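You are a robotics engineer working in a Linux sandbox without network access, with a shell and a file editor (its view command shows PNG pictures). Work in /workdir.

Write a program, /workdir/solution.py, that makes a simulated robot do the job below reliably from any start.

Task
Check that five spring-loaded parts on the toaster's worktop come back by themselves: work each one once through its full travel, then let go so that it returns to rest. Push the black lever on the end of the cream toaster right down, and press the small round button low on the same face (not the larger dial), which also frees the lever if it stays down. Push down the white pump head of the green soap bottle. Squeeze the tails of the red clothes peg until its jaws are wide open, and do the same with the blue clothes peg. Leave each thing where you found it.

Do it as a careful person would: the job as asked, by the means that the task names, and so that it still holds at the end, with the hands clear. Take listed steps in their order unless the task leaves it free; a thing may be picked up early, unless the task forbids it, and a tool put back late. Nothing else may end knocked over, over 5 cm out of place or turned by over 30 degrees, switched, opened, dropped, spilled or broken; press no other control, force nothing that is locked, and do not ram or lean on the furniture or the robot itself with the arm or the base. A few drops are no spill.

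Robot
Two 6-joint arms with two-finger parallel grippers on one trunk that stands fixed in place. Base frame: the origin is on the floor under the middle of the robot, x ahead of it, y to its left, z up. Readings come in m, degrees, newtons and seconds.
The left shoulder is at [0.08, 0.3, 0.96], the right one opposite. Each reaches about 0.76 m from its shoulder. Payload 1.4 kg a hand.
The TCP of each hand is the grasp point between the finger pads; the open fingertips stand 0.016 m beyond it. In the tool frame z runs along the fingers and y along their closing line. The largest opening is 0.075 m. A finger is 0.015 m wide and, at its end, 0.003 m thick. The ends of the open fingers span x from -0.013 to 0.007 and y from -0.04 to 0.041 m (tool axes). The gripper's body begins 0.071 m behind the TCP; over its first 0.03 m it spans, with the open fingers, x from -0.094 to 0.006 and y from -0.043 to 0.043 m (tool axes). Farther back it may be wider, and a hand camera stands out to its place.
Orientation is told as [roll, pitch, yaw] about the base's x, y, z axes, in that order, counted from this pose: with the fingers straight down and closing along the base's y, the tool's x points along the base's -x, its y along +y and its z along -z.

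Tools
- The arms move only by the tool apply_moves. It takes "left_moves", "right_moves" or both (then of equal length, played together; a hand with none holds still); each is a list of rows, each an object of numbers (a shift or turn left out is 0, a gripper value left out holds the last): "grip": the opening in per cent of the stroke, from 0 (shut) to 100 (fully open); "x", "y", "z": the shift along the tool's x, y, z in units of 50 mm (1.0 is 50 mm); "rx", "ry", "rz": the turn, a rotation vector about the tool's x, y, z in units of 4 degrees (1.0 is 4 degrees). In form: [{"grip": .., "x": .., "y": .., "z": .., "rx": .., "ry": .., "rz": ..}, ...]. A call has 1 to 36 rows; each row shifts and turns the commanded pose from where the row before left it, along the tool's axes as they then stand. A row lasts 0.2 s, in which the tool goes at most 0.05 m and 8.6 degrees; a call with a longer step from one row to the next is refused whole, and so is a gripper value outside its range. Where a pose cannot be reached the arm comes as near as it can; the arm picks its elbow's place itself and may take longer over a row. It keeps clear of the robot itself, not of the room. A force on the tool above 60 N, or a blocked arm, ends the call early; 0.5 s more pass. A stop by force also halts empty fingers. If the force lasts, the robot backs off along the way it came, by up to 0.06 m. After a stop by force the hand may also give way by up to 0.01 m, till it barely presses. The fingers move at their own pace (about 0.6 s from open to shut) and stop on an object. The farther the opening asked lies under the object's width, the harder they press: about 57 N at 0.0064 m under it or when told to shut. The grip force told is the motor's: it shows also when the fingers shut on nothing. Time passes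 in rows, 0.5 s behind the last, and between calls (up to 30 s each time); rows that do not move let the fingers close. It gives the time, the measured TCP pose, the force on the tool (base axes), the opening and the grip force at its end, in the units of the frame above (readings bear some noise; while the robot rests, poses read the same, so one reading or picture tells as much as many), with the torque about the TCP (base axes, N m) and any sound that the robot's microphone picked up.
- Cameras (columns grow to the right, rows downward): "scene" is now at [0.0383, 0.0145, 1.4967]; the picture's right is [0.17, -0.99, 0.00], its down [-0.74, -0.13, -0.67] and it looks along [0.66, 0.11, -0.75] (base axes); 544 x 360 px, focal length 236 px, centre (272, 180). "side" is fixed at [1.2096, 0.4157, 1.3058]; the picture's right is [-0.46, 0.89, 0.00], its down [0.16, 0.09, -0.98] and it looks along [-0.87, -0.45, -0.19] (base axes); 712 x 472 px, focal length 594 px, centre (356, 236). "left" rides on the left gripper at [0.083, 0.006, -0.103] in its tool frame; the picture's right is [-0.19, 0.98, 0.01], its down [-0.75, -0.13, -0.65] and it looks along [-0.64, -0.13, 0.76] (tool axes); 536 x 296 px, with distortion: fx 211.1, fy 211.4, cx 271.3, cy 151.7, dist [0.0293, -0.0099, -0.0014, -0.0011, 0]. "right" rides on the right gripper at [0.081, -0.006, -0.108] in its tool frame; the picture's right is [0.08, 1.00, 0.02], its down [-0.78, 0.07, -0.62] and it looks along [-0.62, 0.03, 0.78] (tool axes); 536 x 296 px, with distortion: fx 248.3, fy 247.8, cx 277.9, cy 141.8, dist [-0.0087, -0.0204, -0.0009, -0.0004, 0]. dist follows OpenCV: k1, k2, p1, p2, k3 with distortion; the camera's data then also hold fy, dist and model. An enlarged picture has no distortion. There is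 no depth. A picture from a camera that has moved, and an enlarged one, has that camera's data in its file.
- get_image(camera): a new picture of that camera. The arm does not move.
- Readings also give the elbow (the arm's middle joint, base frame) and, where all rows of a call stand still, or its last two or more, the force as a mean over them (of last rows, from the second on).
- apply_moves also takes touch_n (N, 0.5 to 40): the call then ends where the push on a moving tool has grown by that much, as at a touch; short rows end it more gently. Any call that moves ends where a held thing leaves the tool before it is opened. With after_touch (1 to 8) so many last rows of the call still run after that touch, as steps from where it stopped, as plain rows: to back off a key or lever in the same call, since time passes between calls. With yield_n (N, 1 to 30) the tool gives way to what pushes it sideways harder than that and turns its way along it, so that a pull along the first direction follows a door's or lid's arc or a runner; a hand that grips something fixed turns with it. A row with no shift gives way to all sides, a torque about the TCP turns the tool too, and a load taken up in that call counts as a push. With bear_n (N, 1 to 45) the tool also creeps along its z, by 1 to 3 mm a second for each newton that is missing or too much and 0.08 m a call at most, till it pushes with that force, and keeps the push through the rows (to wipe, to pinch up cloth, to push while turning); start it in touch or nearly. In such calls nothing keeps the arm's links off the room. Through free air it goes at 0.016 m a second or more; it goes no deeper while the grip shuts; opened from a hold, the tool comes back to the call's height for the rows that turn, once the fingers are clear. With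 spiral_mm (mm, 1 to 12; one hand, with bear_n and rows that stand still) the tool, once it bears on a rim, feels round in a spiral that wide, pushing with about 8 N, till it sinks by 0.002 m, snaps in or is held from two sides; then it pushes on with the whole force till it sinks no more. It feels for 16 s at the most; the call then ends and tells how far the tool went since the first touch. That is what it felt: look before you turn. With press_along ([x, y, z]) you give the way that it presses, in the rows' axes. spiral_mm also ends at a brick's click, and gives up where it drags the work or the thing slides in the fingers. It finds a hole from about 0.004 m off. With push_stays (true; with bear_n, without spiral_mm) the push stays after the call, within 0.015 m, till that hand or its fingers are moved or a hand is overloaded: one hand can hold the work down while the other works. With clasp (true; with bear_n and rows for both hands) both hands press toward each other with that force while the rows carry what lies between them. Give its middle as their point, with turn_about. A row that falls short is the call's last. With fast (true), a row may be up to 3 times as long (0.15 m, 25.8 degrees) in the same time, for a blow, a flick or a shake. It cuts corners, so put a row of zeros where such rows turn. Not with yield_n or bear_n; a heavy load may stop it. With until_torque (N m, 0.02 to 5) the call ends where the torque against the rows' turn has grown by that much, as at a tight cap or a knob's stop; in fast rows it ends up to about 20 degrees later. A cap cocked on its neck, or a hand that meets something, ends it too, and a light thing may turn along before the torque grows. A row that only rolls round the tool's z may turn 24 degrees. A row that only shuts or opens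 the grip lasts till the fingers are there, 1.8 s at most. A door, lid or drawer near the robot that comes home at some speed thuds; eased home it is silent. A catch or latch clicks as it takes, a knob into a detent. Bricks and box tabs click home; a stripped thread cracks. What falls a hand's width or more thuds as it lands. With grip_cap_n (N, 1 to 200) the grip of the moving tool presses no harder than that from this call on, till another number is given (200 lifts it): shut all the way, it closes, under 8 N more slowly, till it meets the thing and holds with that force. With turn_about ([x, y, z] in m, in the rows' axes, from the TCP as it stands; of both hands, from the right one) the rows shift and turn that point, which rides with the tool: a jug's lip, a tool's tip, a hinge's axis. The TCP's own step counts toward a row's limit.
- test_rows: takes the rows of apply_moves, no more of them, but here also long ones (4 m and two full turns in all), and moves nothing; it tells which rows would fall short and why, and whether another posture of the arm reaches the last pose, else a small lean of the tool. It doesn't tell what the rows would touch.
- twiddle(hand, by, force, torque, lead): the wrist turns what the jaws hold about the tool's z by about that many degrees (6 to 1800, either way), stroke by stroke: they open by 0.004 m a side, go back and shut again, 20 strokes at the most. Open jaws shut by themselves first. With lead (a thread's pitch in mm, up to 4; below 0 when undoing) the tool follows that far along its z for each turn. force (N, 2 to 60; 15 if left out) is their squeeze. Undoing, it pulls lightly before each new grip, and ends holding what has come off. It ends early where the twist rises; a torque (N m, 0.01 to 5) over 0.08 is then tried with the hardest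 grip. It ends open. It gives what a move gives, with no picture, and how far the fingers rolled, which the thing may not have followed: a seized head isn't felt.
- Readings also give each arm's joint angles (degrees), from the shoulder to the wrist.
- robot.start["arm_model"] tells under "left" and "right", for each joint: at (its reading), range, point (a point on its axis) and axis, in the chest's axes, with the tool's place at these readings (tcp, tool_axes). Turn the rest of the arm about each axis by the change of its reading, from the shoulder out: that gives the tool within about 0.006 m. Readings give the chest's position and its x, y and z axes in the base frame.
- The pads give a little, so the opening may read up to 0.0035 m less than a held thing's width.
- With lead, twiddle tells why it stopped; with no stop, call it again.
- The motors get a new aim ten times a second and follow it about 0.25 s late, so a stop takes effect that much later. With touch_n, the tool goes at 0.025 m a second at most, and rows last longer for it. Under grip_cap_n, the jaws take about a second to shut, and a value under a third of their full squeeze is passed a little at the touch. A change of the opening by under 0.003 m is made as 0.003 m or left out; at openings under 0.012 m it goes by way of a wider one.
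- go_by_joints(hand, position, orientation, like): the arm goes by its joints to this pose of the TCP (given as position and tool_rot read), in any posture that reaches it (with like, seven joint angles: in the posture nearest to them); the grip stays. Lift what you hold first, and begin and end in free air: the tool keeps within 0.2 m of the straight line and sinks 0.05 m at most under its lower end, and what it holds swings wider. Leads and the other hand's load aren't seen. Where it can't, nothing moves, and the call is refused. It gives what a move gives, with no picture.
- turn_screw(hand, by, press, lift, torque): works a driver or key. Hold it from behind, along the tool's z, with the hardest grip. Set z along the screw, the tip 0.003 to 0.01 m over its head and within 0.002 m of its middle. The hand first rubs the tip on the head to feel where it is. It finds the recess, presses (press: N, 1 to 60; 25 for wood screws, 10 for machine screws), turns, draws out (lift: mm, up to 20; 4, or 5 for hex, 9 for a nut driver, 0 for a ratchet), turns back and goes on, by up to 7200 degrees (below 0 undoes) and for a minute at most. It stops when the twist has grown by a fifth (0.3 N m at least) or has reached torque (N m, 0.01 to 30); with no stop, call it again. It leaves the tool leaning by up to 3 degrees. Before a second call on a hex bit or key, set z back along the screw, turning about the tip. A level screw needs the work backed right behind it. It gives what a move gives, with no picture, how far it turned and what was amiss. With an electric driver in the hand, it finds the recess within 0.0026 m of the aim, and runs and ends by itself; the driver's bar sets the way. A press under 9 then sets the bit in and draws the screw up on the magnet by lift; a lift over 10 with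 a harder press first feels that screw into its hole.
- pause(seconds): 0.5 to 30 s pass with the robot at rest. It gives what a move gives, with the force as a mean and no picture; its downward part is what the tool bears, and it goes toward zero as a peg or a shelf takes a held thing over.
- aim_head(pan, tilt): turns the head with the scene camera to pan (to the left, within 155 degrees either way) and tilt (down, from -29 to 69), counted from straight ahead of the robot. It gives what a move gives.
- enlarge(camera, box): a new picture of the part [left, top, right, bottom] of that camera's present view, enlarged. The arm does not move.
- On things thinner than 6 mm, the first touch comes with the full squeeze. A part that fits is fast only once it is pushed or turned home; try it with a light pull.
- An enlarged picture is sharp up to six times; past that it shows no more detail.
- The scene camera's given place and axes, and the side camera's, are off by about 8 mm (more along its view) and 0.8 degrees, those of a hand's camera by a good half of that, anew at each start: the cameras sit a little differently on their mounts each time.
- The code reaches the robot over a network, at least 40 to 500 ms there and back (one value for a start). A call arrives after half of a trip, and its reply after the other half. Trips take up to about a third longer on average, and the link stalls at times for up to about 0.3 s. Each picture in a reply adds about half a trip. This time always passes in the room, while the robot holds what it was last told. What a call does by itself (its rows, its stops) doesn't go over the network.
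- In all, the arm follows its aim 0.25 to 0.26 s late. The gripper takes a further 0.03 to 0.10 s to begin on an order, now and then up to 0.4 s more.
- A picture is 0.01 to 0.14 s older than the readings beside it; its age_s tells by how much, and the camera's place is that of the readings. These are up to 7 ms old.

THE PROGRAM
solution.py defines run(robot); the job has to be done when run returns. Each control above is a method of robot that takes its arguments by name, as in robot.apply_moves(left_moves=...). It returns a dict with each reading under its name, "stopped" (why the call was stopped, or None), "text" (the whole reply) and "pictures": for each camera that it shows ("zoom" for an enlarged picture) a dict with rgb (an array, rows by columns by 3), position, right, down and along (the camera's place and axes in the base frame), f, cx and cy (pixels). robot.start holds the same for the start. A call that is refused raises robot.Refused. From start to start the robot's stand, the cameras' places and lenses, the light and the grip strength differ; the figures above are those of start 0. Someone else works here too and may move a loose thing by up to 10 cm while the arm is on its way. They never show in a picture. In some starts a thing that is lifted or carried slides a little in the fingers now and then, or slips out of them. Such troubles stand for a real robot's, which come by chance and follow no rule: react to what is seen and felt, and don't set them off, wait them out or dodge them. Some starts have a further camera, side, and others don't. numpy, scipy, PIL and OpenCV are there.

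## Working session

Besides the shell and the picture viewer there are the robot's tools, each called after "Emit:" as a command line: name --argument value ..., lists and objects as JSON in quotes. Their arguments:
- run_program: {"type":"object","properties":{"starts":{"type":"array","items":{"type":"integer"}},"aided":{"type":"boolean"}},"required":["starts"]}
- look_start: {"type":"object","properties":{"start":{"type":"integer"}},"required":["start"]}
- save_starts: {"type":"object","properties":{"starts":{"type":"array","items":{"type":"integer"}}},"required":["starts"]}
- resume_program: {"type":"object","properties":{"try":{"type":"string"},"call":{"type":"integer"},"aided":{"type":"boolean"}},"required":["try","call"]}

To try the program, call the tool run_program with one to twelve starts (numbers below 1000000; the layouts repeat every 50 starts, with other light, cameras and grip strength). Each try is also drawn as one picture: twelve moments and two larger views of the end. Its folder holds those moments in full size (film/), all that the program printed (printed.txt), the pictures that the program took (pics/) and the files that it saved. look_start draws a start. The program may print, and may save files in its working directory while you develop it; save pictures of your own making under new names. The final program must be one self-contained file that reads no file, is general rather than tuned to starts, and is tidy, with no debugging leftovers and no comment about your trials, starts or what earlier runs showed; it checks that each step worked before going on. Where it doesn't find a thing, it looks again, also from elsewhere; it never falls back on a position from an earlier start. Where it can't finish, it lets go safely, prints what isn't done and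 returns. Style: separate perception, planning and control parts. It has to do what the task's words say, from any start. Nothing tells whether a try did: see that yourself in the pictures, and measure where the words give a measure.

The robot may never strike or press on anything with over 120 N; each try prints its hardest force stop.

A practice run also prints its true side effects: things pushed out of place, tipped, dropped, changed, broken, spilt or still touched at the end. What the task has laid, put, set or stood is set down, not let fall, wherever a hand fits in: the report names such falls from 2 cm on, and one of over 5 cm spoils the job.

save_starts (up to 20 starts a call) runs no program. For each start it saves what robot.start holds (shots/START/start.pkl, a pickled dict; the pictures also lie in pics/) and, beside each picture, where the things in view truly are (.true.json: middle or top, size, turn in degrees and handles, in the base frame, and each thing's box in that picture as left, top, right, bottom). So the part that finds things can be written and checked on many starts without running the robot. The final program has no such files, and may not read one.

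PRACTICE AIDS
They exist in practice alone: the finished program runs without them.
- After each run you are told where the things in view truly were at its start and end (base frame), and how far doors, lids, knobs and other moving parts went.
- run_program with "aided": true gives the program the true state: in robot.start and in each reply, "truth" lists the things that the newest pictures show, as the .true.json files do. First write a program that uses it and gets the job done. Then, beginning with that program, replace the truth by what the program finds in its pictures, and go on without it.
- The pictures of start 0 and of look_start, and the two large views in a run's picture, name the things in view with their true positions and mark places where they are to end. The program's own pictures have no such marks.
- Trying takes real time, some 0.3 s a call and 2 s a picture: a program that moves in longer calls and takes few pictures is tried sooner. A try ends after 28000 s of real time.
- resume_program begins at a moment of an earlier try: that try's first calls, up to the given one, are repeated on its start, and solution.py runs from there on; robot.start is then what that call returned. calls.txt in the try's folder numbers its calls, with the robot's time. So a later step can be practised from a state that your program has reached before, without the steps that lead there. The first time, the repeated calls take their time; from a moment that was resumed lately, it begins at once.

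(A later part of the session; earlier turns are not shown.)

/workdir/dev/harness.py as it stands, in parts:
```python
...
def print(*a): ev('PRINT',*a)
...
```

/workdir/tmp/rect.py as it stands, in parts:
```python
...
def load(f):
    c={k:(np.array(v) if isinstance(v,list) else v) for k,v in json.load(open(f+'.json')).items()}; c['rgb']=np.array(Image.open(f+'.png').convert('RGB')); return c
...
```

```bash
cd /workdir && cat src/c_plan.py
```

```text
# ------------------------------------------------------------------------------ planning

class ArmModel:
    """One arm's kinematics and bulk. All methods take one posture or an array of postures."""

    STRAIGHTEST_ELBOW = 26 * DEG

    def __init__(self, start, side):
        data = start["arm_model"][side]
        chest, chest_axes = np.array(start["chest position"]), np.array(start["chest axes"])
        self.used = [i for i, axis in enumerate(data["axis"]) if any(axis)]
        self.reference = np.array(data["at"])[self.used] * DEG
        self.points = chest + np.array(data["point"])[self.used] @ chest_axes
        self.hinges = unit(np.array(data["axis"])[self.used] @ chest_axes)
        self.tcp, self.axes = read_pose(start, side)
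        self.low, self.high = (np.array(data["range"])[self.used] + (2, -2)).T * DEG
        self.low[2] = self.STRAIGHTEST_ELBOW
        self.wide_view = View(start["pictures"][side])
        self.mount = ((self.wide_view.origin - self.tcp) @ self.axes,
                      self.axes.T @ self.wide_view.axes)

    def chain(self, joints):
        """The TCP, the tool's axes, and a point and the direction of each joint's axis."""
        turn, shift, points, hinges = np.eye(3), np.zeros(joints.shape[:-1] + (3,)), [], []
        for i, (point, hinge) in enumerate(zip(self.points, self.hinges)):
            points.append(turn @ point + shift)
            turn = turn @ rotation(hinge, joints[..., i] - self.reference[i])
            hinges.append(turn @ hinge)
            shift = points[-1] - turn @ point
        return turn @ self.tcp + shift, turn @ self.axes, np.stack(points, -2), np.stack(hinges, -2)

    def pose(self, joints, tool_point=np.zeros(3)):
        tcp, axes, _, _ = self.chain(joints)
        return tcp + turned(axes, tool_point), axes

    def camera(self, joints):
        origin, axes = self.pose(joints, self.mount[0])
        return origin, axes @ self.mount[1]

    def torques(self, joints, tool_point, force):
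        tcp, axes, points, hinges = self.chain(joints)
        return np.cross(hinges, tcp + axes @ tool_point - points) @ force

    def solve(self, place, axes, tool_point, seed, margin=0.0):
        """Joints that bring the tool point to a place, and whether the axes are met as well.

        At the end of the reach the axes give way before the place does.
        """
        joints = np.broadcast_to(seed, axes.shape[:-2] + (6,))
        low, high = self.low + margin, self.high - margin
        for weight in np.geomspace(0.3, 0.02, 24):
            tcp, now, points, hinges = self.chain(joints)
            point = tcp + turned(now, tool_point)
            miss, twist = place - point, rotation_vector(axes @ np.swapaxes(now, -1, -2))
            slopes = np.concatenate([np.cross(hinges, point[..., None, :] - points),
                                     weight * hinges], -1)
            error = np.concatenate([miss, weight * twist], -1)[..., None]
            for _ in range(2):
                normal = slopes @ np.swapaxes(slopes, -1, -2) + (0.05 * weight) ** 2 * np.eye(6)
                step = np.linalg.solve(normal, slopes @ error)[..., 0]
                stuck = ((joints <= low) & (step < 0)) | ((joints >= high) & (step > 0))
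                slopes = slopes * ~stuck[..., None]
            step /= np.maximum(1, np.abs(step).max(-1, keepdims=True) / 0.4)
            joints = np.clip(joints + step, low, high)
        met = (np.linalg.norm(miss, axis=-1) < 0.001) & (np.linalg.norm(twist, axis=-1) < DEG)
        return joints, met

    def balls(self, joints, gap):
        """Centres and radii of balls that cover hand and forearm; the first four: fingertips."""
        fingers = np.stack(both_fingers(FINGER_BALLS[:, :3], gap), 1).reshape(-1, 3)
        housing = self.mount[0] - 0.013 * self.mount[1][:, 2]
        stalk = np.linspace(housing, (-0.015, 0, housing[2]), 6)
        tcp, axes, points, hinges = self.chain(joints)
        hand = np.vstack([fingers, BODY_BALLS[:, :3], stalk]) @ np.swapaxes(axes, -1, -2)
        elbow, wrist, motor = points[..., 2, :], points[..., 3, :], points[..., 4, :]
        motor = motor + 0.6 * hinges[..., 4, :] * (
            (motor - wrist) * hinges[..., 4, :]).sum(-1, keepdims=True)
        links = [motor] + [wrist + share * (elbow - wrist) for share in (0, 0.25, 0.5)]
        radii = np.concatenate([np.repeat(FINGER_BALLS[:, 3], 2), BODY_BALLS[:, 3],
                                [0.019] + [0.008] * 5, [0.04] * 4])
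        return np.concatenate([tcp[..., None, :] + hand, np.stack(links, -2)], -2), radii

    def share_in_view(self, joints, points, gap):
        """How much of the points the hand camera would show beside the fingers."""
        view, (origin, axes) = self.wide_view, self.camera(joints)
        clear = 1.0 - gripper_mask(view, self.mount, gap).astype(np.float32)
        clear = cv2.blur(np.pad(clear[12:-12, 12:-12], 12), (15, 15))
        return sample(clear, view.project(points, (origin[..., None, :], axes))).mean(-1)


def read_pose(readings, side):
    turn = Rotation.from_euler("xyz", readings[side + "_tool_rot"], degrees=True).as_matrix()
    return np.array(readings[side + "_position"]), turn @ FINGERS_DOWN


class Worktop:
    """What is known of the worktop and of the things on it."""

    def __init__(self):
        self.height, self.height_spread = 0.91, 0.012
        self.toaster = Toaster("toaster", "black")
        self.bottle = Bottle("soap bottle", "green")
        self.pegs = [Peg("red peg", "red"), Peg("blue peg", "blue")]
        self.things = [self.toaster, self.bottle, *self.pegs]

    def clearance(self, model, joints, gap, target=None):
        """The room round the arm. Near a target, the fingertips may touch it and the worktop."""
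        centres, radii = model.balls(joints, gap)
        room = centres[..., 2] - self.height
        if target is not None:
            room = np.minimum(room, target.distance(centres))
            room[..., :4] = np.inf
            room[..., 4:8] += 0.012
        for thing in self.things:
            if thing is not target and thing.state is not None:
                room = np.minimum(room, thing.distance(centres))
        return (room - radii).min(-1)


@dataclass
class Contact:
    """Where a thing is to be touched, with the ways in which the hand might be held for it."""
    thing: Thing
    spot: np.ndarray        # in the thing's frame
    direction: np.ndarray   # of the last move, in the thing's frame
    stroke: float
    gap: float
    axes: np.ndarray
    tool_points: np.ndarray
    costs: np.ndarray


@dataclass
class Approach:
    """One way of making a contact. Its places follow what is known of the thing."""
    contact: Contact
    axes: np.ndarray
    tool_point: np.ndarray

    def direction(self):
        return rotation(UP, self.contact.thing.state[YAW]) @ self.contact.direction

    def place(self, short_by=0.0):
        return self.contact.thing.to_base(self.contact.spot) - short_by * self.direction()

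    def lookout(self):
        """A place well clear of the thing from which the hand camera sees it."""
        behind = self.axes @ np.array([0.6, 0, -0.8]) * (1, 1, 0)
        return self.place(0.035) + 0.02 * UP + 0.03 * behind


def pressing_contact(thing, spot, direction, stroke):
    """Ways to press with the end of the shut fingers."""
    heading, lean, roll = grid(range(-60, 41, 10), range(30, 86, 5), range(-90, 91, 15)).T * DEG
    axes = hand_axes(heading, lean, roll)
    push = (rotation(UP, thing.state[YAW]) @ direction) @ axes
    leading = np.exp(push @ PAD_EDGE.T / 0.001)
    tool_points = leading @ PAD_EDGE / leading.sum(1, keepdims=True)
    costs = 4 * (1 - push[:, 2]) ** 2 + 4 * np.minimum(push[:, 0], 0) ** 2 + push[:, 1] ** 4
    return Contact(thing, spot, direction, stroke, 0.0, axes, tool_points, costs)


def pinching_contact(peg, overlap):
    """Ways to stand the fingers beside a peg so that they cover only the ends of its tails."""
    flip, askew, lean, tip_over = grid((0, 180), range(-15, 16, 5), range(-28, 45, 4),
                                       range(-20, 21, 4)).T * DEG
    axes = hand_axes(peg.state[YAW] + flip + askew, lean, tip_over=tip_over)
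    in_peg = rotation(UP, -peg.state[YAW]) @ axes
    edge = PAD_EDGE @ np.swapaxes(in_peg, -1, -2)
    lowest = edge[..., 2].min(1)
    beside = edge[..., 2] < lowest[:, None] + peg.THICKNESS
    inmost = edge[np.arange(len(edge)), np.where(beside, edge[..., 0], np.inf).argmin(1)]
    tool_points = turned(np.swapaxes(in_peg, -1, -2), np.column_stack([inmost[:, :2], lowest]))
    costs = (askew / DEG / 10) ** 2 + (tip_over / DEG / 7) ** 2 + ((lean / DEG - 15) / 30) ** 2
    spot = (peg.TAIL - overlap / peg.state[SCALE]) * X_AXIS
    return Contact(peg, spot, -UP, 0.0, peg.TAIL_WIDTH + 0.016, axes, tool_points, costs)


def best_approach(worktop, model, seed, contact):
    """The cost, the approach and its lookout posture that suit an arm best."""
    every = Approach(contact, contact.axes, contact.tool_points)
    costs, joints, postures = contact.costs.copy(), np.tile(seed, (len(contact.costs), 1)), []
    for place, wanted in ((every.place(-contact.stroke), 0.025), (every.place(0.02), 0.025),
                          (every.lookout(), 0.04)):
        left = np.flatnonzero(np.isfinite(costs))
        if not len(left):
            return np.inf, None, None
        joints[left], met = model.solve(np.broadcast_to(place, (len(costs), 3))[left],
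                                        contact.axes[left], contact.tool_points[left],
                                        joints[left], margin=6 * DEG)
        room = worktop.clearance(model, joints[left], contact.gap, contact.thing)
        usable = (room > 0.005) & (met | (len(postures) == 2))
        costs[left] += np.where(usable, 8 * np.maximum(1 - room / wanted, 0) ** 2, np.inf)
        postures.append(joints.copy())
    marks = np.vstack([solid[::len(solid) // 8] for solid in contact.thing.solids()])
    for posture in postures[1:]:
        costs += 3 * (1 - model.share_in_view(posture, marks, contact.gap)) ** 2
    if contact.stroke:
        wrist_travel_left = model.high[3] - np.maximum(postures[0], postures[1])[:, 3]
        costs += 6 * np.maximum(1 - wrist_travel_left / (40 * DEG), 0) ** 2
    best = costs.argmin()
    return costs[best], Approach(contact, contact.axes[best], contact.tool_points[best]), joints[best]


def route(worktop, model, start, goal, gap):
    """Postures along a smooth curve from start to goal, bowed away from what is in between."""
    share = np.linspace(0, 1, 30)[:, None]
    bows = np.zeros((1, 6))
    for count, size in ((150, 20), (80, 8)):
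        jitter = np.random.default_rng(0).normal(0, size * DEG, (count, 6))
        bows = np.vstack([bows, bows + jitter])
        paths = start + share * (goal - start) + 4 * share * (1 - share) * bows[:, None]
        paths = np.clip(paths, np.min([model.low + 5 * DEG, start, goal], 0),
                        np.max([model.high - 5 * DEG, start, goal], 0))
        room = worktop.clearance(model, paths, gap)
        best = (100 * (np.maximum(1 - room / 0.06, 0) ** 3).mean(1) + (bows ** 2).sum(1)).argmin()
        bows = bows[[best]]
    if room[best].min() < min(0.015, room[best, 0] - 0.004, room[best, -1] - 0.004):
        raise Setback("no clear way for the arm")
    return paths[best]
```

```bash
cd /workdir && cat src/d_control.py src/e_job.py dev/harness.py dev/build.sh
```

```text
# ------------------------------------------------------------------------------- control

class Arm:
    """Drives one arm. Postures passed in and out are true ones: readings plus the seen offsets."""

    STIFFNESS = np.array([80.0, 80, 80, 10, 10, 10])
    USUAL_LAG = np.array([0.3, 0.7, 0.7, 0.6, 0.4, 0.3]) * DEG

    def __init__(self, robot, side):
        self.robot, self.side = robot, side
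        self.model = ArmModel(robot.start, side)
        self.offsets = np.zeros(6)
        self.lags = np.array([-self.USUAL_LAG, self.USUAL_LAG])
        self.mount_checked = False
        self.sounds = []
        self._read(robot.start)
        self.aim = self.motors
        outward = np.sign(self.model.tcp[1])
        self.rest, _ = self.model.solve(self.model.points[1] + (0.27, 0.04 * outward, 0.12),
                                        hand_axes(8 * DEG * outward, 35 * DEG), np.zeros(3), self.aim)

    @property
    def joints(self):
        return self.motors + self.offsets

    def place(self, tool_point):
        return self.model.pose(self.joints, tool_point)[0]

    def _read(self, reply):
        self.motors = np.array(reply[self.side + "_joint angles"])[self.model.used] * DEG
        self.gap = reply[self.side + "_finger_gap"]
        if reply.get("heard"):
            self.sounds.append(str(reply["heard"]))

    def _play(self, rows, **options):
        for first in range(0, len(rows), 36):
            reply = self.robot.apply_moves(**{self.side + "_moves": rows[first:first + 36]}, **options)
            self._read(reply)
            if reply["stopped"] or "out of reach" in reply["text"]:
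                self.aim = self.motors
                raise Setback(f"the {self.side} arm stopped: {reply['stopped'] or 'out of reach'}")

    def _drive(self, postures, pace):
        """Leads the motors' aim through the postures, by about pace metres in a row."""
        aims = np.vstack([self.aim, np.clip(postures - self.offsets, self.model.low, self.model.high)])
        aims = np.vstack([np.linspace(a, b, 5)[:-1] for a, b in itertools.pairwise(aims)] + [aims[-1]])
        shifts, turns = self._steps(aims)
        lengths = np.maximum(np.linalg.norm(shifts, axis=1), 0.33 * np.linalg.norm(turns, axis=1))
        along = np.append(0, np.cumsum(lengths + 1e-9))
        time = np.linspace(0, 1, int(np.ceil(along[-1] / pace)) + 1)
        eased = along[-1] * time ** 2 * (3 - 2 * time)
        aims = np.column_stack([np.interp(eased, along, angles) for angles in aims.T])
        shifts, turns = self._steps(aims)
        rows = [dict(zip(("x", "y", "z", "rx", "ry", "rz"), map(float, row)))
                for row in np.hstack([shifts / 0.05, turns / (4 * DEG)])]
        self.aim = aims[-1]
        self._play(rows + [{}])

    def _steps(self, postures):
        places, axes = self.model.pose(postures)
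        back = np.swapaxes(axes[:-1], -1, -2)
        return turned(back, np.diff(places, axis=0)), rotation_vector(back @ axes[1:])

    def _lag(self, way):
        """How far friction keeps the joints behind their aim when they are to go that way."""
        return self.lags.mean(0) + np.ptp(self.lags, axis=0) / 2 * np.clip(way / (0.3 * DEG), -1, 1)

    def follow(self, postures, pace):
        """Moves through free air, and notes how far the joints lag."""
        before, way = self.motors, postures[-1] - postures[-2]
        self._drive(postures[1:] + self._lag(way), pace)
        lag, moved = self.aim - self.motors, self.motors - before
        if np.abs(lag).max() > 4 * DEG:
            raise Setback(f"the {self.side} arm is held back")
        telling = np.flatnonzero((moved * np.sign(way) > 0.5 * DEG) & (np.abs(lag) < 2 * DEG))
        rising = (way[telling] > 0).astype(int)
        self.lags[rising, telling] += 0.3 * (lag[telling] - self.lags[rising, telling])

    def posture_at(self, place, approach):
        return self.model.solve(place, approach.axes, approach.tool_point, self.joints,
                                margin=np.abs(self.offsets) + DEG)[0]

    def go(self, place, approach, pace=0.006):
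        """A short free move of the approach's tool point."""
        self.follow(np.linspace(self.joints, self.posture_at(place, approach), 4), pace)

    def bear(self, place, approach, force=0.0):
        """Aims so that, held at the place, the tool point pushes along the approach with a force."""
        posture = self.posture_at(place, approach)
        torques = self.model.torques(posture, approach.tool_point, force * approach.direction())
        self._drive(posture + self._lag(posture - self.joints) + torques / self.STIFFNESS, 0.005)

    def grip(self, gap, rows=1):
        gaps = np.linspace(self.gap, gap, rows + 1)[1:]
        self._play([{"grip": float(np.clip(100 * g / FULL_GAP, 0, 100))} for g in gaps] + [{}])

    def depth(self, approach):
        """How far the tool point is past the approach's place."""
        return (self.place(approach.tool_point) - approach.place()) @ approach.direction()

    def touch(self, approach, lead):
        """Goes on along the approach till the tool stays behind its aim by lead."""
        wanted = self.depth(approach)
        while self.depth(approach) < 0.012:
            before = self.depth(approach)
            wanted += 0.004
            self.bear(approach.place(-wanted), approach)
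            if wanted - self.depth(approach) > lead and self.depth(approach) - before < 0.0015:
                return
        raise Setback(f"the fingers missed the {approach.contact.thing.name}")

    def press(self, approach, most, beyond):
        """Pushes harder and harder till the part stays at its end under beyond newtons more.

        Eases off again, and gives how far the part went in and how far it stayed in.
        """
        start, direction = self.place(approach.tool_point), approach.direction()
        force, depth, last_gain = 1.0, 0.0, (0.0, 0.0)
        while force < most and depth < approach.contact.stroke + 0.02:
            self.bear(start + depth * direction, approach, force)
            before, depth = depth, (self.place(approach.tool_point) - start) @ direction
            if depth - last_gain[1] > 0.001 + 0.0003 * (force - last_gain[0]):
                last_gain = (force, depth)
            elif depth > 0.9 * approach.contact.stroke and force >= last_gain[0] + beyond:
                break
            force += 1.5 if depth - before < 0.006 else 0
        deepest = depth
        for force in np.linspace(force, 0, int(force / 2.5) + 2)[1:]:
            self.bear(start + depth * direction, approach, force)
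            depth = (self.place(approach.tool_point) - start) @ direction
        return deepest, depth


class Eyes:
    """Takes the pictures and keeps the worktop's state up to date."""

    HEAD_AIMS = ((0, 47), (14, 43), (-14, 52))
    OFFSET_SPREAD = np.array([0.7, 1, 1, 2.5, 2.5, 2.5]) * DEG

    def __init__(self, robot, worktop):
        self.robot, self.worktop = robot, worktop
        self.head_aim = self.wide_view = None
        self.from_head = {}

    def _enlarge(self, camera, wide_view, pixels, margin):
        reply = self.robot.enlarge(camera=camera, box=wide_view.box_round(pixels, margin))
        return View(reply["pictures"]["zoom"])

    def _head_view(self, points, margin):
        return self._enlarge("scene", self.wide_view, self.wide_view.project(points), margin)

    def _aim_head(self, aim):
        if aim != self.head_aim:
            self.robot.aim_head(pan=aim[0], tilt=aim[1])
            self.wide_view = View(self.robot.get_image(camera="scene")["pictures"]["scene"])
            self.head_aim = aim

    def _spread(self, thing):
        return {Toaster: [0.02, 0.02, self.worktop.height_spread, 10 * DEG, 0.003, 0.002],
                Bottle: [0.02, 0.02, 0, 0, 0.02, 0],
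                Peg: [0.02, 0.02, 0, 15 * DEG, 0.08, 0]}[type(thing)]

    def _confirm(self, thing, guess):
        """Fits the thing in a close picture by the head camera; tells whether it is there."""
        points = np.vstack(thing.solids(guess))
        view = self._head_view(np.vstack([points, points + 0.04 * UP]), 8)
        state, met = fit_in_view(view, thing, guess, self._spread(thing), 30)
        if met < 0.6 or abs(state[SCALE] - 1) > 0.2:
            return False
        thing.state = state
        if isinstance(thing, Bottle):
            state[YAW] = spout_yaw(view, thing)
        self.from_head[thing] = state.copy()
        return True

    def survey(self, things):
        """Finds things with the head camera; gives those that it could not find."""
        missing = list(things)
        for aim in self.HEAD_AIMS:
            self._aim_head(aim)
            area = grid((0.3, 0.75), (-0.28, 0.28), self.worktop.height + np.array([0, 0.1]))
            view = self._head_view(area @ rotation(UP, aim[0] * DEG).T, 0)
            for thing in list(missing):
                fits = [fit_in_view(view, thing, guess, self._spread(thing), 12)
                        for guess in likely_states(view, thing, self.worktop.height)]
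                fits = sorted((fit for fit in fits if fit[1] > 0.5), key=lambda fit: -fit[1])
                if any(self._confirm(thing, state) for state, _ in fits[:2]):
                    missing.remove(thing)
            if not missing:
                break
        return missing

    def check_mount(self, arm):
        model = arm.model
        tips = model.wide_view.project(np.vstack(both_fingers(FINGER_END, arm.gap)), model.mount)
        mount, met = fit_mount(self._enlarge(arm.side, model.wide_view, tips, 30), model.mount, arm.gap)
        if met > 0.8:
            model.mount, arm.mount_checked = mount, True

    def look(self, arm, thing, rough=False, travels=None):
        """Fits the thing in the hand camera's picture: corrects its state and the arm's offsets.

        With travels, it also finds how far the sprung part is in, starting from each of them.
        """
        model, wide = arm.model, arm.model.wide_view
        margin = 60 if rough else 22
        pixels = wide.project(np.vstack(thing.solids()), model.camera(arm.joints))
        view = self._enlarge(arm.side, wide, pixels, margin)
        tone, hidden = view.tone(thing.colour), gripper_mask(view, model.mount, arm.gap)

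        def draw(numbers):
            camera = model.camera(arm.motors + numbers[6:])
            return [view.project(solid, camera) for solid in thing.solids(numbers[:6])]
        spread = np.concatenate([[0.01, 0.01, 0.007, 1.5 * DEG, 0, 0], self.OFFSET_SPREAD])
        spread *= 1.0 if rough else 0.35
        spread[TRAVEL] = 0.1 * thing.STROKE if travels else 0
        fits = []
        for travel in travels or [thing.state[TRAVEL]]:
            guess = np.concatenate([thing.state[:TRAVEL], [travel], arm.offsets])
            fits.append(fit_outline(tone, draw, guess, spread, int(margin * view.focal / wide.focal),
                                    18 if rough else 10, hidden))
        numbers, met = max(fits, key=lambda fit: fit[1])
        if met < 0.55:
            raise Setback(f"the {thing.name} is not where it was seen")
        thing.state, arm.offsets = numbers[:6], numbers[6:]
        self.worktop.height = thing.state[HEIGHT]


# ------------------------------------------------------------------------------- the job

class Job:
    ATTEMPTS = 3

    def __init__(self, robot):
        self.robot = robot
        self.worktop = Worktop()
        self.eyes = Eyes(robot, self.worktop)
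        self.arms = [Arm(robot, "left"), Arm(robot, "right")]
        self.arm = self.approach = None

    def carry_out(self):
        """Does the steps in their order; gives the names of those that were not done."""
        red, blue = self.worktop.pegs
        steps = {"toaster lever": self.push_lever, "toaster button": self.press_button,
                 "soap pump": self.push_pump, "red peg": lambda: self.squeeze(red),
                 "blue peg": lambda: self.squeeze(blue)}
        self.get_ready()
        return [name for name, step in steps.items() if not self.attempt(name, step)]

    def attempt(self, name, step):
        for _ in range(self.ATTEMPTS):
            try:
                print(f"{name}: {step()}")
                return True
            except Setback as setback:
                print(f"{name}: {setback}")
            finally:
                self.withdraw()
        return False

    def get_ready(self):
        for arm in self.arms:
            self.eyes.check_mount(arm)
            place, axes = arm.model.pose(arm.joints)
            raised, _ = arm.model.solve(place + 0.09 * UP, axes, np.zeros(3), arm.joints)
            arm.follow(np.array([arm.joints, raised, arm.rest]), 0.025)

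    def travel(self, arm, goal):
        arm.follow(route(self.worktop, arm.model, arm.joints, goal, arm.gap), 0.028)

    def withdraw(self):
        arm, approach = self.arm, self.approach
        if arm is not None:
            if arm.depth(approach) > -0.018:
                arm.go(approach.place(0.02), approach)
            arm.go(approach.lookout(), approach, 0.012)
            self.travel(arm, arm.rest)
        self.arm = self.approach = None

    def find(self, thing):
        if thing in self.eyes.survey(self.worktop.things):
            raise Setback(f"the {thing.name} was not found")

    def close_in(self, contact):
        """Brings the better arm's fingers to just short of the contact, guided by its camera."""
        plans = [(*best_approach(self.worktop, arm.model, arm.rest, contact), arm) for arm in self.arms]
        cost, approach, lookout, arm = min(plans, key=lambda plan: plan[0])
        if not np.isfinite(cost):
            raise Setback(f"no hand gets at the {contact.thing.name}")
        self.arm, self.approach = arm, approach
        arm.grip(contact.gap)
        self.travel(arm, lookout)
        self.eyes.look(arm, contact.thing, rough=True)
        arm.go(approach.place(0.022), approach)
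        self.eyes.look(arm, contact.thing)
        arm.go(approach.place(0.015), approach)
        return arm, approach

    def push_lever(self):
        toaster = self.worktop.toaster
        self.find(toaster)
        arm, approach = self.close_in(pressing_contact(toaster, toaster.LEVER_TOP, -UP, toaster.STROKE))
        arm.touch(approach, 0.01)
        self.eyes.look(arm, toaster)
        return arm.press(approach, 35, 4)

    def press_button(self):
        toaster = self.worktop.toaster
        self.find(toaster)
        arm, approach = self.close_in(pressing_contact(toaster, toaster.BUTTON_FACE, X_AXIS, 0.002))
        arm.touch(approach, 0.004)
        self.eyes.look(arm, toaster, travels=(0, toaster.STROKE))
        return arm.press(approach, 10, 4)

    def push_pump(self):
        bottle = self.worktop.bottle
        self.find(bottle)
        arm, approach = self.close_in(pressing_contact(bottle, bottle.HEAD_TOP, -UP, bottle.STROKE))
        arm.touch(approach, 0.01)
        self.eyes.look(arm, bottle)
        return arm.press(approach, 35, 4)

    def squeeze(self, peg):
        self.find(peg)
        arm, approach = self.close_in(pinching_contact(peg, 0.01))
        arm.touch(approach, 0.008)
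        self.eyes.look(arm, peg)
        arm.grip(0, rows=6)
        try:
            self.eyes.look(arm, peg, travels=(peg.STROKE / 2, peg.STROKE))
        finally:
            gap = arm.gap
            arm.grip(approach.contact.gap, rows=6)
        angle, peg.state[TRAVEL] = peg.state[TRAVEL], 0
        return angle / DEG, gap


def run(robot):
    not_done = Job(robot).carry_out()
    print("Not done: " + ", ".join(not_done) if not_done else "All five parts came back.")

# ==== development harness
import pickle, traceback, time as _time
np.set_printoptions(precision=4,suppress=True,linewidth=200)
EV=[]
def ev(*a): EV.append(f'{len(REC.log)-1:3d} '+' '.join(str(x) for x in a))
class Rec:
    def __init__(s,robot):
        s.r=robot; s.start=robot.start; s.Refused=robot.Refused; s.log=[('start',{},robot.start)]; s.truth={}; s.last=robot.start; s.note(robot.start)
    def note(s,r):
        for t in r.get('truth',[]):
            k=t['name']
            if k=='clothes peg':
                J=[j for j in r['truth'] if 'peg jaw' in j['name']] or [j for j in s.truth.values() if 'peg jaw' in j['name']]
                J=[j for j in J if np.linalg.norm(np.array(j['pivot'])-t['centre'])<.02]
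                k=J[0]['name']+'b' if J else 'x'
            s.truth[k]=t
    def __getattr__(s,n):
        def f(**k):
            r=getattr(s.r,n)(**k); s.log.append((n,k,r)); s.note(r)
            if 'left_position' in r: s.last=r
            if r.get('heard') or r['stopped']: ev('HEARD/STOP',r.get('heard'),r['stopped'])
            return r
        return f
def true_states(L):
    N={t['name']:t for t in L}; S={}
    if 'toaster' in N:
        t=N['toaster']; y=(t['yaw']+90)*DEG
        S['toaster']=np.r_[np.array(t['centre'][:2])-0.135*np.array([np.cos(y),np.sin(y)]),t['foot_top_z'][0],y,1,N['toaster lever']['now'] if 'toaster lever' in N else 0]
    if 'washing-up liquid pump' in N:
        t=N['washing-up liquid pump']; S['soap bottle']=np.r_[t['centre'][:2],t['foot_top_z'][0],(t['yaw']-90)*DEG,1,0]
    for nm,j in(('red peg','seventh clothes peg jaw'),('blue peg','ninth clothes peg jaw')):
        if j in N:
            c=[t for t in L if t['name']=='clothes peg' and np.linalg.norm(np.array(t['centre'])-N[j]['pivot'])<0.015]
            if c: S[nm]=np.r_[N[j]['pivot'],(c[0]['yaw']-90)*DEG,c[0]['size'][1]/0.072,N[j]['now']*DEG]
    return S
def vs(thing):
    t=true_states(list(REC.truth.values())).get(thing.name)
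    if t is None or thing.state is None: return thing.state
    d=thing.state-t; d[3]=(d[3]+np.pi)%(2*np.pi)-np.pi
    return 'err',(d*[1e3,1e3,1e3,1/DEG,100,1e3]).round(1).tolist()
def nows():
    return [REC.truth.get(k,{}).get('now') for k in('toaster lever','toaster cancel button','washing-up liquid pump head','seventh clothes peg jaw','ninth clothes peg jaw')]
FITS={}; DRIVES=[]
_fit=fit_outline
def fit_outline(tone,draw,guess,spread,reach,slack,hidden=None):
    r=_fit(tone,draw,guess,spread,reach,slack,hidden)
    FITS.setdefault(len(REC.log)-1,[]).append((r[1],draw(r[0]),None if hidden is None else np.packbits(hidden),guess,r[0])); return r
def wrap(cls,name,after):
    f=getattr(cls,name)
    def g(s,*a,**k):
        r=None
        try:
            r=f(s,*a,**k); return r
        finally: after(s,r,*a,**k)
    setattr(cls,name,g)
def mets(): return [round(float(f[0]),2) for f in FITS.get(len(REC.log)-1,[])][-6:]
def rel(arm,ap): return ((arm.place(ap.tool_point)-ap.place())@rotation(UP,ap.contact.thing.state[YAW])*1e3).round(1).tolist()
wrap(Eyes,'_confirm',lambda s,r,t,g:ev('head',t.name,mets(),vs(t)))
wrap(Eyes,'check_mount',lambda s,r,a:ev('mount',a.side,mets(),a.model.mount[0]))
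def _look(s,r,a,t,*x,**k):
    LOOKS.append((len(REC.log)-1,a.side,t.name,a.motors.copy(),a.offsets.copy(),a.gap,a.model.mount,t.state.copy(),true_states(list(REC.truth.values())).get(t.name)))
    ev('look',t.name,mets(),vs(t),'off',(a.offsets/DEG).round(1).tolist(),'rel',JOB.approach and rel(a,JOB.approach),'trav',round(t.state[5],4))
LOOKS=[]
wrap(Eyes,'look',_look)
wrap(Arm,'go',lambda s,r,p,ap,*x,**k:ev('go',s.side,'miss',((s.place(ap.tool_point)-p)*1e3).round(1).tolist(),'rel',rel(s,ap)))
wrap(Arm,'bear',lambda s,r,p,ap,f=0,*x,**k:ev('bear',round(float(f),1),'rel',rel(s,ap),'F',REC.last[s.side+'_ft_force'],nows()))
wrap(Arm,'grip',lambda s,r,*x,**k:ev('grip',s.side,s.gap,REC.last[s.side+'_finger_force'],'rel',JOB.approach and rel(s,JOB.approach),nows()))
wrap(Arm,'_drive',lambda s,r,p,pace,*x,**k:DRIVES.append((len(REC.log)-1,s.side,pace,s.aim.copy(),s.motors.copy(),s.lags.copy())))
_ba=best_approach
def best_approach(w,m,seed,c,*a,**k):
    r=_ba(w,m,seed,c,*a,**k)
    if r[1] is not None:
        R=r[1].axes; z=R[:,2]; h=np.arctan2(z[1],z[0]); l=np.arccos(np.clip(-z[2],-1,1)); ro=rotation_vector(hand_axes(h,l).T@R)[2]
        ev('plan',c.thing.name,round(r[0],1),np.round(np.array([h,l,ro])/DEG).astype(int).tolist(),'tipover',round(np.arcsin(R[2,1])/DEG),'askew',round(np.arcsin(R[:,1]@c.thing.forward())/DEG))
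    return r
_ji=Job.__init__
def _init(s,robot):
    global JOB
    JOB=s; _ji(s,robot)
Job.__init__=_init
_run=run; _print=print
def print(*a): ev('PRINT',*a)
def run(robot):
    global REC
    REC=Rec(robot)
    try: _run(REC)
    except Exception: ev(traceback.format_exc())
    finally:
        ev('END t',REC.last['time_s'],'cpu',round(_time.process_time()))
        pickle.dump(REC.log,open('log.pkl','wb')); pickle.dump((FITS,DRIVES,LOOKS),open('fits.pkl','wb')); open('events.txt','w').write('\n'.join(EV)+'\n')
#!/bin/sh
cd /workdir; cat src/*.py > solution.py; [ "$1" = final ] || cat dev/harness.py >> solution.py; python3 -c "import solution"
```

```bash
cd /workdir && cat dev/common.py dev/ov.py dev/fingers2.py dev/plantest.py tmp/show.py; cat runs/007/events.txt | cut -c1-170 | head -150
```

```text
import sys,glob,pickle,json
sys.path.insert(0,'/workdir/tmp')
from mont import mont
exec(compile(''.join(open(f).read() for f in sorted(glob.glob('/workdir/src/*.py'))),'solution.py','exec'))
np.set_printoptions(precision=3,suppress=True,linewidth=200)
def getlog(n): return pickle.load(open(glob.glob(f'/workdir/runs/{n:03d}_*')[0]+'/log.pkl','rb'))
def overlay(view,shapes,hidden=None,img=None):
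    im=np.ascontiguousarray((view.rgb if img is None else img).astype(np.uint8))
    b,n=outline(shapes,np.zeros(im.shape[:2],np.uint8) if hidden is None else hidden)
    for u,v in np.round(b@np.vstack(shapes)).astype(int): im[v,u]=(0,255,255)
    if hidden is not None: cv2.drawContours(im,cv2.findContours(hidden,cv2.RETR_LIST,cv2.CHAIN_APPROX_NONE)[0],-1,(255,0,255),1)
    return im
def raxes(r,s): return Rotation.from_euler('xyz',r[s+'_tool_rot'],degrees=True).as_matrix()@FINGERS_DOWN
def shot_truth(i):
    T={}
    for f in glob.glob(f'/workdir/shots/{i}/pics/*.true.json'):
        for t in json.load(open(f))['things']: T[(t['name'],tuple(t['centre']))]=t
    return list(T.values())
def true_states(L):
    N={t['name']:t for t in L}; S={}
    if 'toaster' in N:
        t=N['toaster']; y=(t['yaw']+90)*DEG
        S['toaster']=np.r_[np.array(t['centre'][:2])-0.135*np.array([np.cos(y),np.sin(y)]),t['foot_top_z'][0],y,1,N['toaster lever']['now'] if 'toaster lever' in N else 0]
    if 'washing-up liquid pump' in N:
        t=N['washing-up liquid pump']; S['soap bottle']=np.r_[t['centre'][:2],t['foot_top_z'][0],(t['yaw']-90)*DEG,1,0]
    for nm,j in(('red peg','seventh clothes peg jaw'),('blue peg','ninth clothes peg jaw')):
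        if j in N:
            c=[t for t in L if t['name']=='clothes peg' and np.linalg.norm(np.array(t['centre'])-N[j]['pivot'])<0.015]
            if c: S[nm]=np.r_[N[j]['pivot'],(c[0]['yaw']-90)*DEG,c[0]['size'][1]/0.072,N[j]['now']*DEG]
    return S
def sdiff(a,b):
    d=a-b; d[3]=(d[3]+np.pi)%(2*np.pi)-np.pi
    return (d*[1e3,1e3,1e3,1/DEG,100,1e3]).round(1)
SHOTS=sorted(int(p.split('/')[-1]) for p in glob.glob('/workdir/shots/*'))
_fit=fit_outline
CALLS=[]
def fit_outline(tone,draw,guess,spread,reach,slack,hidden=None):
    r=_fit(tone,draw,guess,spread,reach,slack,hidden); CALLS[:]=[(tone,draw,guess,spread,hidden,r)]; return r
def refine(cases,p0,sig,setshape,iters=4,minmet=0.5):
    p=np.array(p0,float); p0=p.copy(); sig=np.array(sig,float)*np.ones(len(p))
    for it in range(iters):
        H=np.eye(len(p)); g=-(p-p0)/sig; rms=[]; mets=[]
        for c in cases:
            setshape(p); c(); tone,draw,guess,spread,hidden,(x,met)=CALLS[0]; mets.append(met)
            if met<minmet: continue
            hidden=np.zeros(tone.shape,np.uint8) if hidden is None else hidden
            sh=draw(x); b,n=outline(sh,hidden); pts=b@np.vstack(sh); m,cl=nearest_edges(tone,pts,n,4)
            w=cl/(1+m**2)*min(1,100/len(m)); rms.append(np.median(abs(m[cl])))
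            spread=np.asarray(spread); free=np.diag(spread)[spread>0]; ch=(x-guess)[spread>0]/spread[spread>0]
            A=np.array([((b@np.vstack(draw(x+.01*f))-pts)*n).sum(1)/.01 for f in free])
            B=[]
            for f in np.diag(sig):
                setshape(p+.01*f); B.append(((b@np.vstack(draw(x))-pts)*n).sum(1)/.01)
            B=np.array(B); Ai=np.linalg.inv(A*w@A.T+np.eye(len(A))); C=B*w@A.T
            H+=B*w@B.T-C@Ai@C.T; g+=B*w@m-C@Ai@(A*w@m-ch)
        p=p+np.linalg.solve(H,g)*sig
        print(it,len(rms),'/',len(cases),'med miss',round(np.mean(rms),2),'met',round(np.mean(mets),2),p.round(1))
    print('sd',(np.sqrt(np.diag(np.linalg.inv(H)))*sig).round(1)); setshape(p); return p
exec(open('/workdir/dev/common.py').read())
cols,scale=int(sys.argv[1]),float(sys.argv[2]); ims=[];labs=[]
for a in sys.argv[3:]:
    n,idx=a.split(':'); log=getlog(int(n)); F=pickle.load(open(glob.glob(f'runs/{int(n):03d}_*')[0]+'/fits.pkl','rb'))[0]
    for i in map(int,idx.split(',')):
        v=View(list(log[i][2]['pictures'].values())[0]); im=v.rgb.astype(np.uint8); met=0
        if i in F:
            met,sh,hid,*_=max(F[i],key=lambda f:f[0]); hid=None if hid is None else np.unpackbits(hid)[:im.shape[0]*im.shape[1]].reshape(im.shape[:2])
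            im=overlay(v,sh,hid)
        ims.append(im); labs.append(f'{n}:{i} {met:.2f}')
mont(ims,'tmp/a.png',cols,scale,labs)
__name__='x'; exec(open('dev/fingers.py').read())
def setshape(p):
    global FINGER_END,FINGER_ROOT
    p=p*1e-3
    FINGER_END=np.vstack([grid((p[0],p[1]),(p[2],p[3]),[0.016]),grid((p[4],p[5]),(p[6],p[7]),[-0.01])])
    FINGER_ROOT=np.vstack([FINGER_END[4:],FINGER_ROOT[4:]])
refine([lambda d=d:fit_mount(*d[2:]) for d in D],[-5,5,0,2,-22,5.5,1,8],[1,1,.5,1,1,1,1,1],setshape,minmet=.3)
E=[];ims=[]
for i,s,v,mount,gap in D:
    m,met=fit_mount(v,mount,gap); E.append(np.r_[(m[0]-mount[0])@mount[1]*1e3,met])
    ims.append(overlay(v,[v.project(e,m) for e in both_fingers(FINGER_END,gap)],CALLS[0][4],img=255*(v.rgb/255)**.6))
E=np.array(E); print(E[::2].mean(0),E[1::2].mean(0),E.std(0),np.sort(E[:,3])[:8])
mont([ims[k] for k in E[:,3].argsort()[:3]],'tmp/a.png',3)
exec(open('/workdir/dev/common.py').read())
import time
class R0: pass
def hlr(R):
    z=R[:,2]; h=np.arctan2(z[1],z[0]); l=np.arccos(-z[2]); r=rotation_vector(hand_axes(h,l).T@R)[2]; return np.round(np.array([h,l,r])/DEG).astype(int)
PG=grid((0, 180), range(-15, 16, 5), range(-28, 45, 4),range(-20, 21, 4)).astype(int)
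def setup(i):
    r=R0(); r.start=pickle.load(open(f'shots/{i}/start.pkl','rb')); J=Job(r); L=shot_truth(i); S=true_states(L)
    for t in J.worktop.things: t.state=S.get(t.name)
    J.worktop.height=S['toaster'][2]; return J,L
if __name__=='__main__':
  for i in map(int,sys.argv[2:]):
    J,L=setup(i); W=J.worktop; T=W.toaster; B=W.bottle
    C={'l':pressing_contact(T,T.LEVER_TOP,-UP,T.STROKE),'b':pressing_contact(T,T.BUTTON_FACE,X_AXIS,.002),'p':pressing_contact(B,B.HEAD_TOP,-UP,B.STROKE),'r':pinching_contact(W.pegs[0],.01),'u':pinching_contact(W.pegs[1],.01)}
    for k,c in C.items():
        if k not in sys.argv[1]: continue
        T.state[5]=0.076*(k=='b'); t0=time.time()
        P=[(*best_approach(W,a.model,a.rest,c),a) for a in J.arms]; cost,ap,q,a=min(P,key=lambda p:p[0])
        if not np.isfinite(cost): print(i,k,'NONE'); continue
        qe,_=a.model.solve(ap.place(-c.stroke),ap.axes,ap.tool_point,q)
        path=route(W,a.model,a.rest,q,c.gap)
        d=hlr(ap.axes) if k in 'lbp' else PG[np.abs(c.axes-ap.axes).sum((1,2)).argmin()]
        print(i,k,a.side[0],f'{cost:.1f}',d,np.round(qe/DEG).astype(int),'room',[int(1e3*x) for x in(W.clearance(a.model,qe,c.gap,c.thing),W.clearance(a.model,q,c.gap),W.clearance(a.model,path,c.gap).min())],f'{time.time()-t0:.1f}s')
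import sys,pickle; sys.path.insert(0,'tmp')
from mont import mont
import glob, cv2
log=pickle.load(open(glob.glob(f'runs/{int(sys.argv[1]):03d}_*')[0]+'/log.pkl','rb'))
idx=[int(a) for a in sys.argv[4:]] or [i for i,l in enumerate(log) if l[2].get('pictures') and i]
ims=[list(log[i][2]['pictures'].values())[0]['rgb'] for i in idx]
ims=[cv2.resize(i,(544,int(544*i.shape[0]/i.shape[1])),interpolation=cv2.INTER_AREA) if i.shape[1]>544 else i for i in ims]
mont(ims,'tmp/a.png',int(sys.argv[2]),float(sys.argv[3]),[str(i) for i in idx])cat: runs/007/events.txt: No such file or directory
```

```bash
cd /workdir && python3 - <<'E'
import json
d=json.load(open('shots/4/pics/000_scene.true.json')) if True else None
for t in d: print(t)
E
ls shots/4 shots/4/pics
```

```text
time_s
things
shots/4:
pics
start.pkl

shots/4/pics:
000_left.json
000_left.png
000_left.true.json
000_right.json
000_right.png
000_right.true.json
000_scene.json
000_scene.png
000_scene.true.json
000_side.json
000_side.png
000_side.true.json
```

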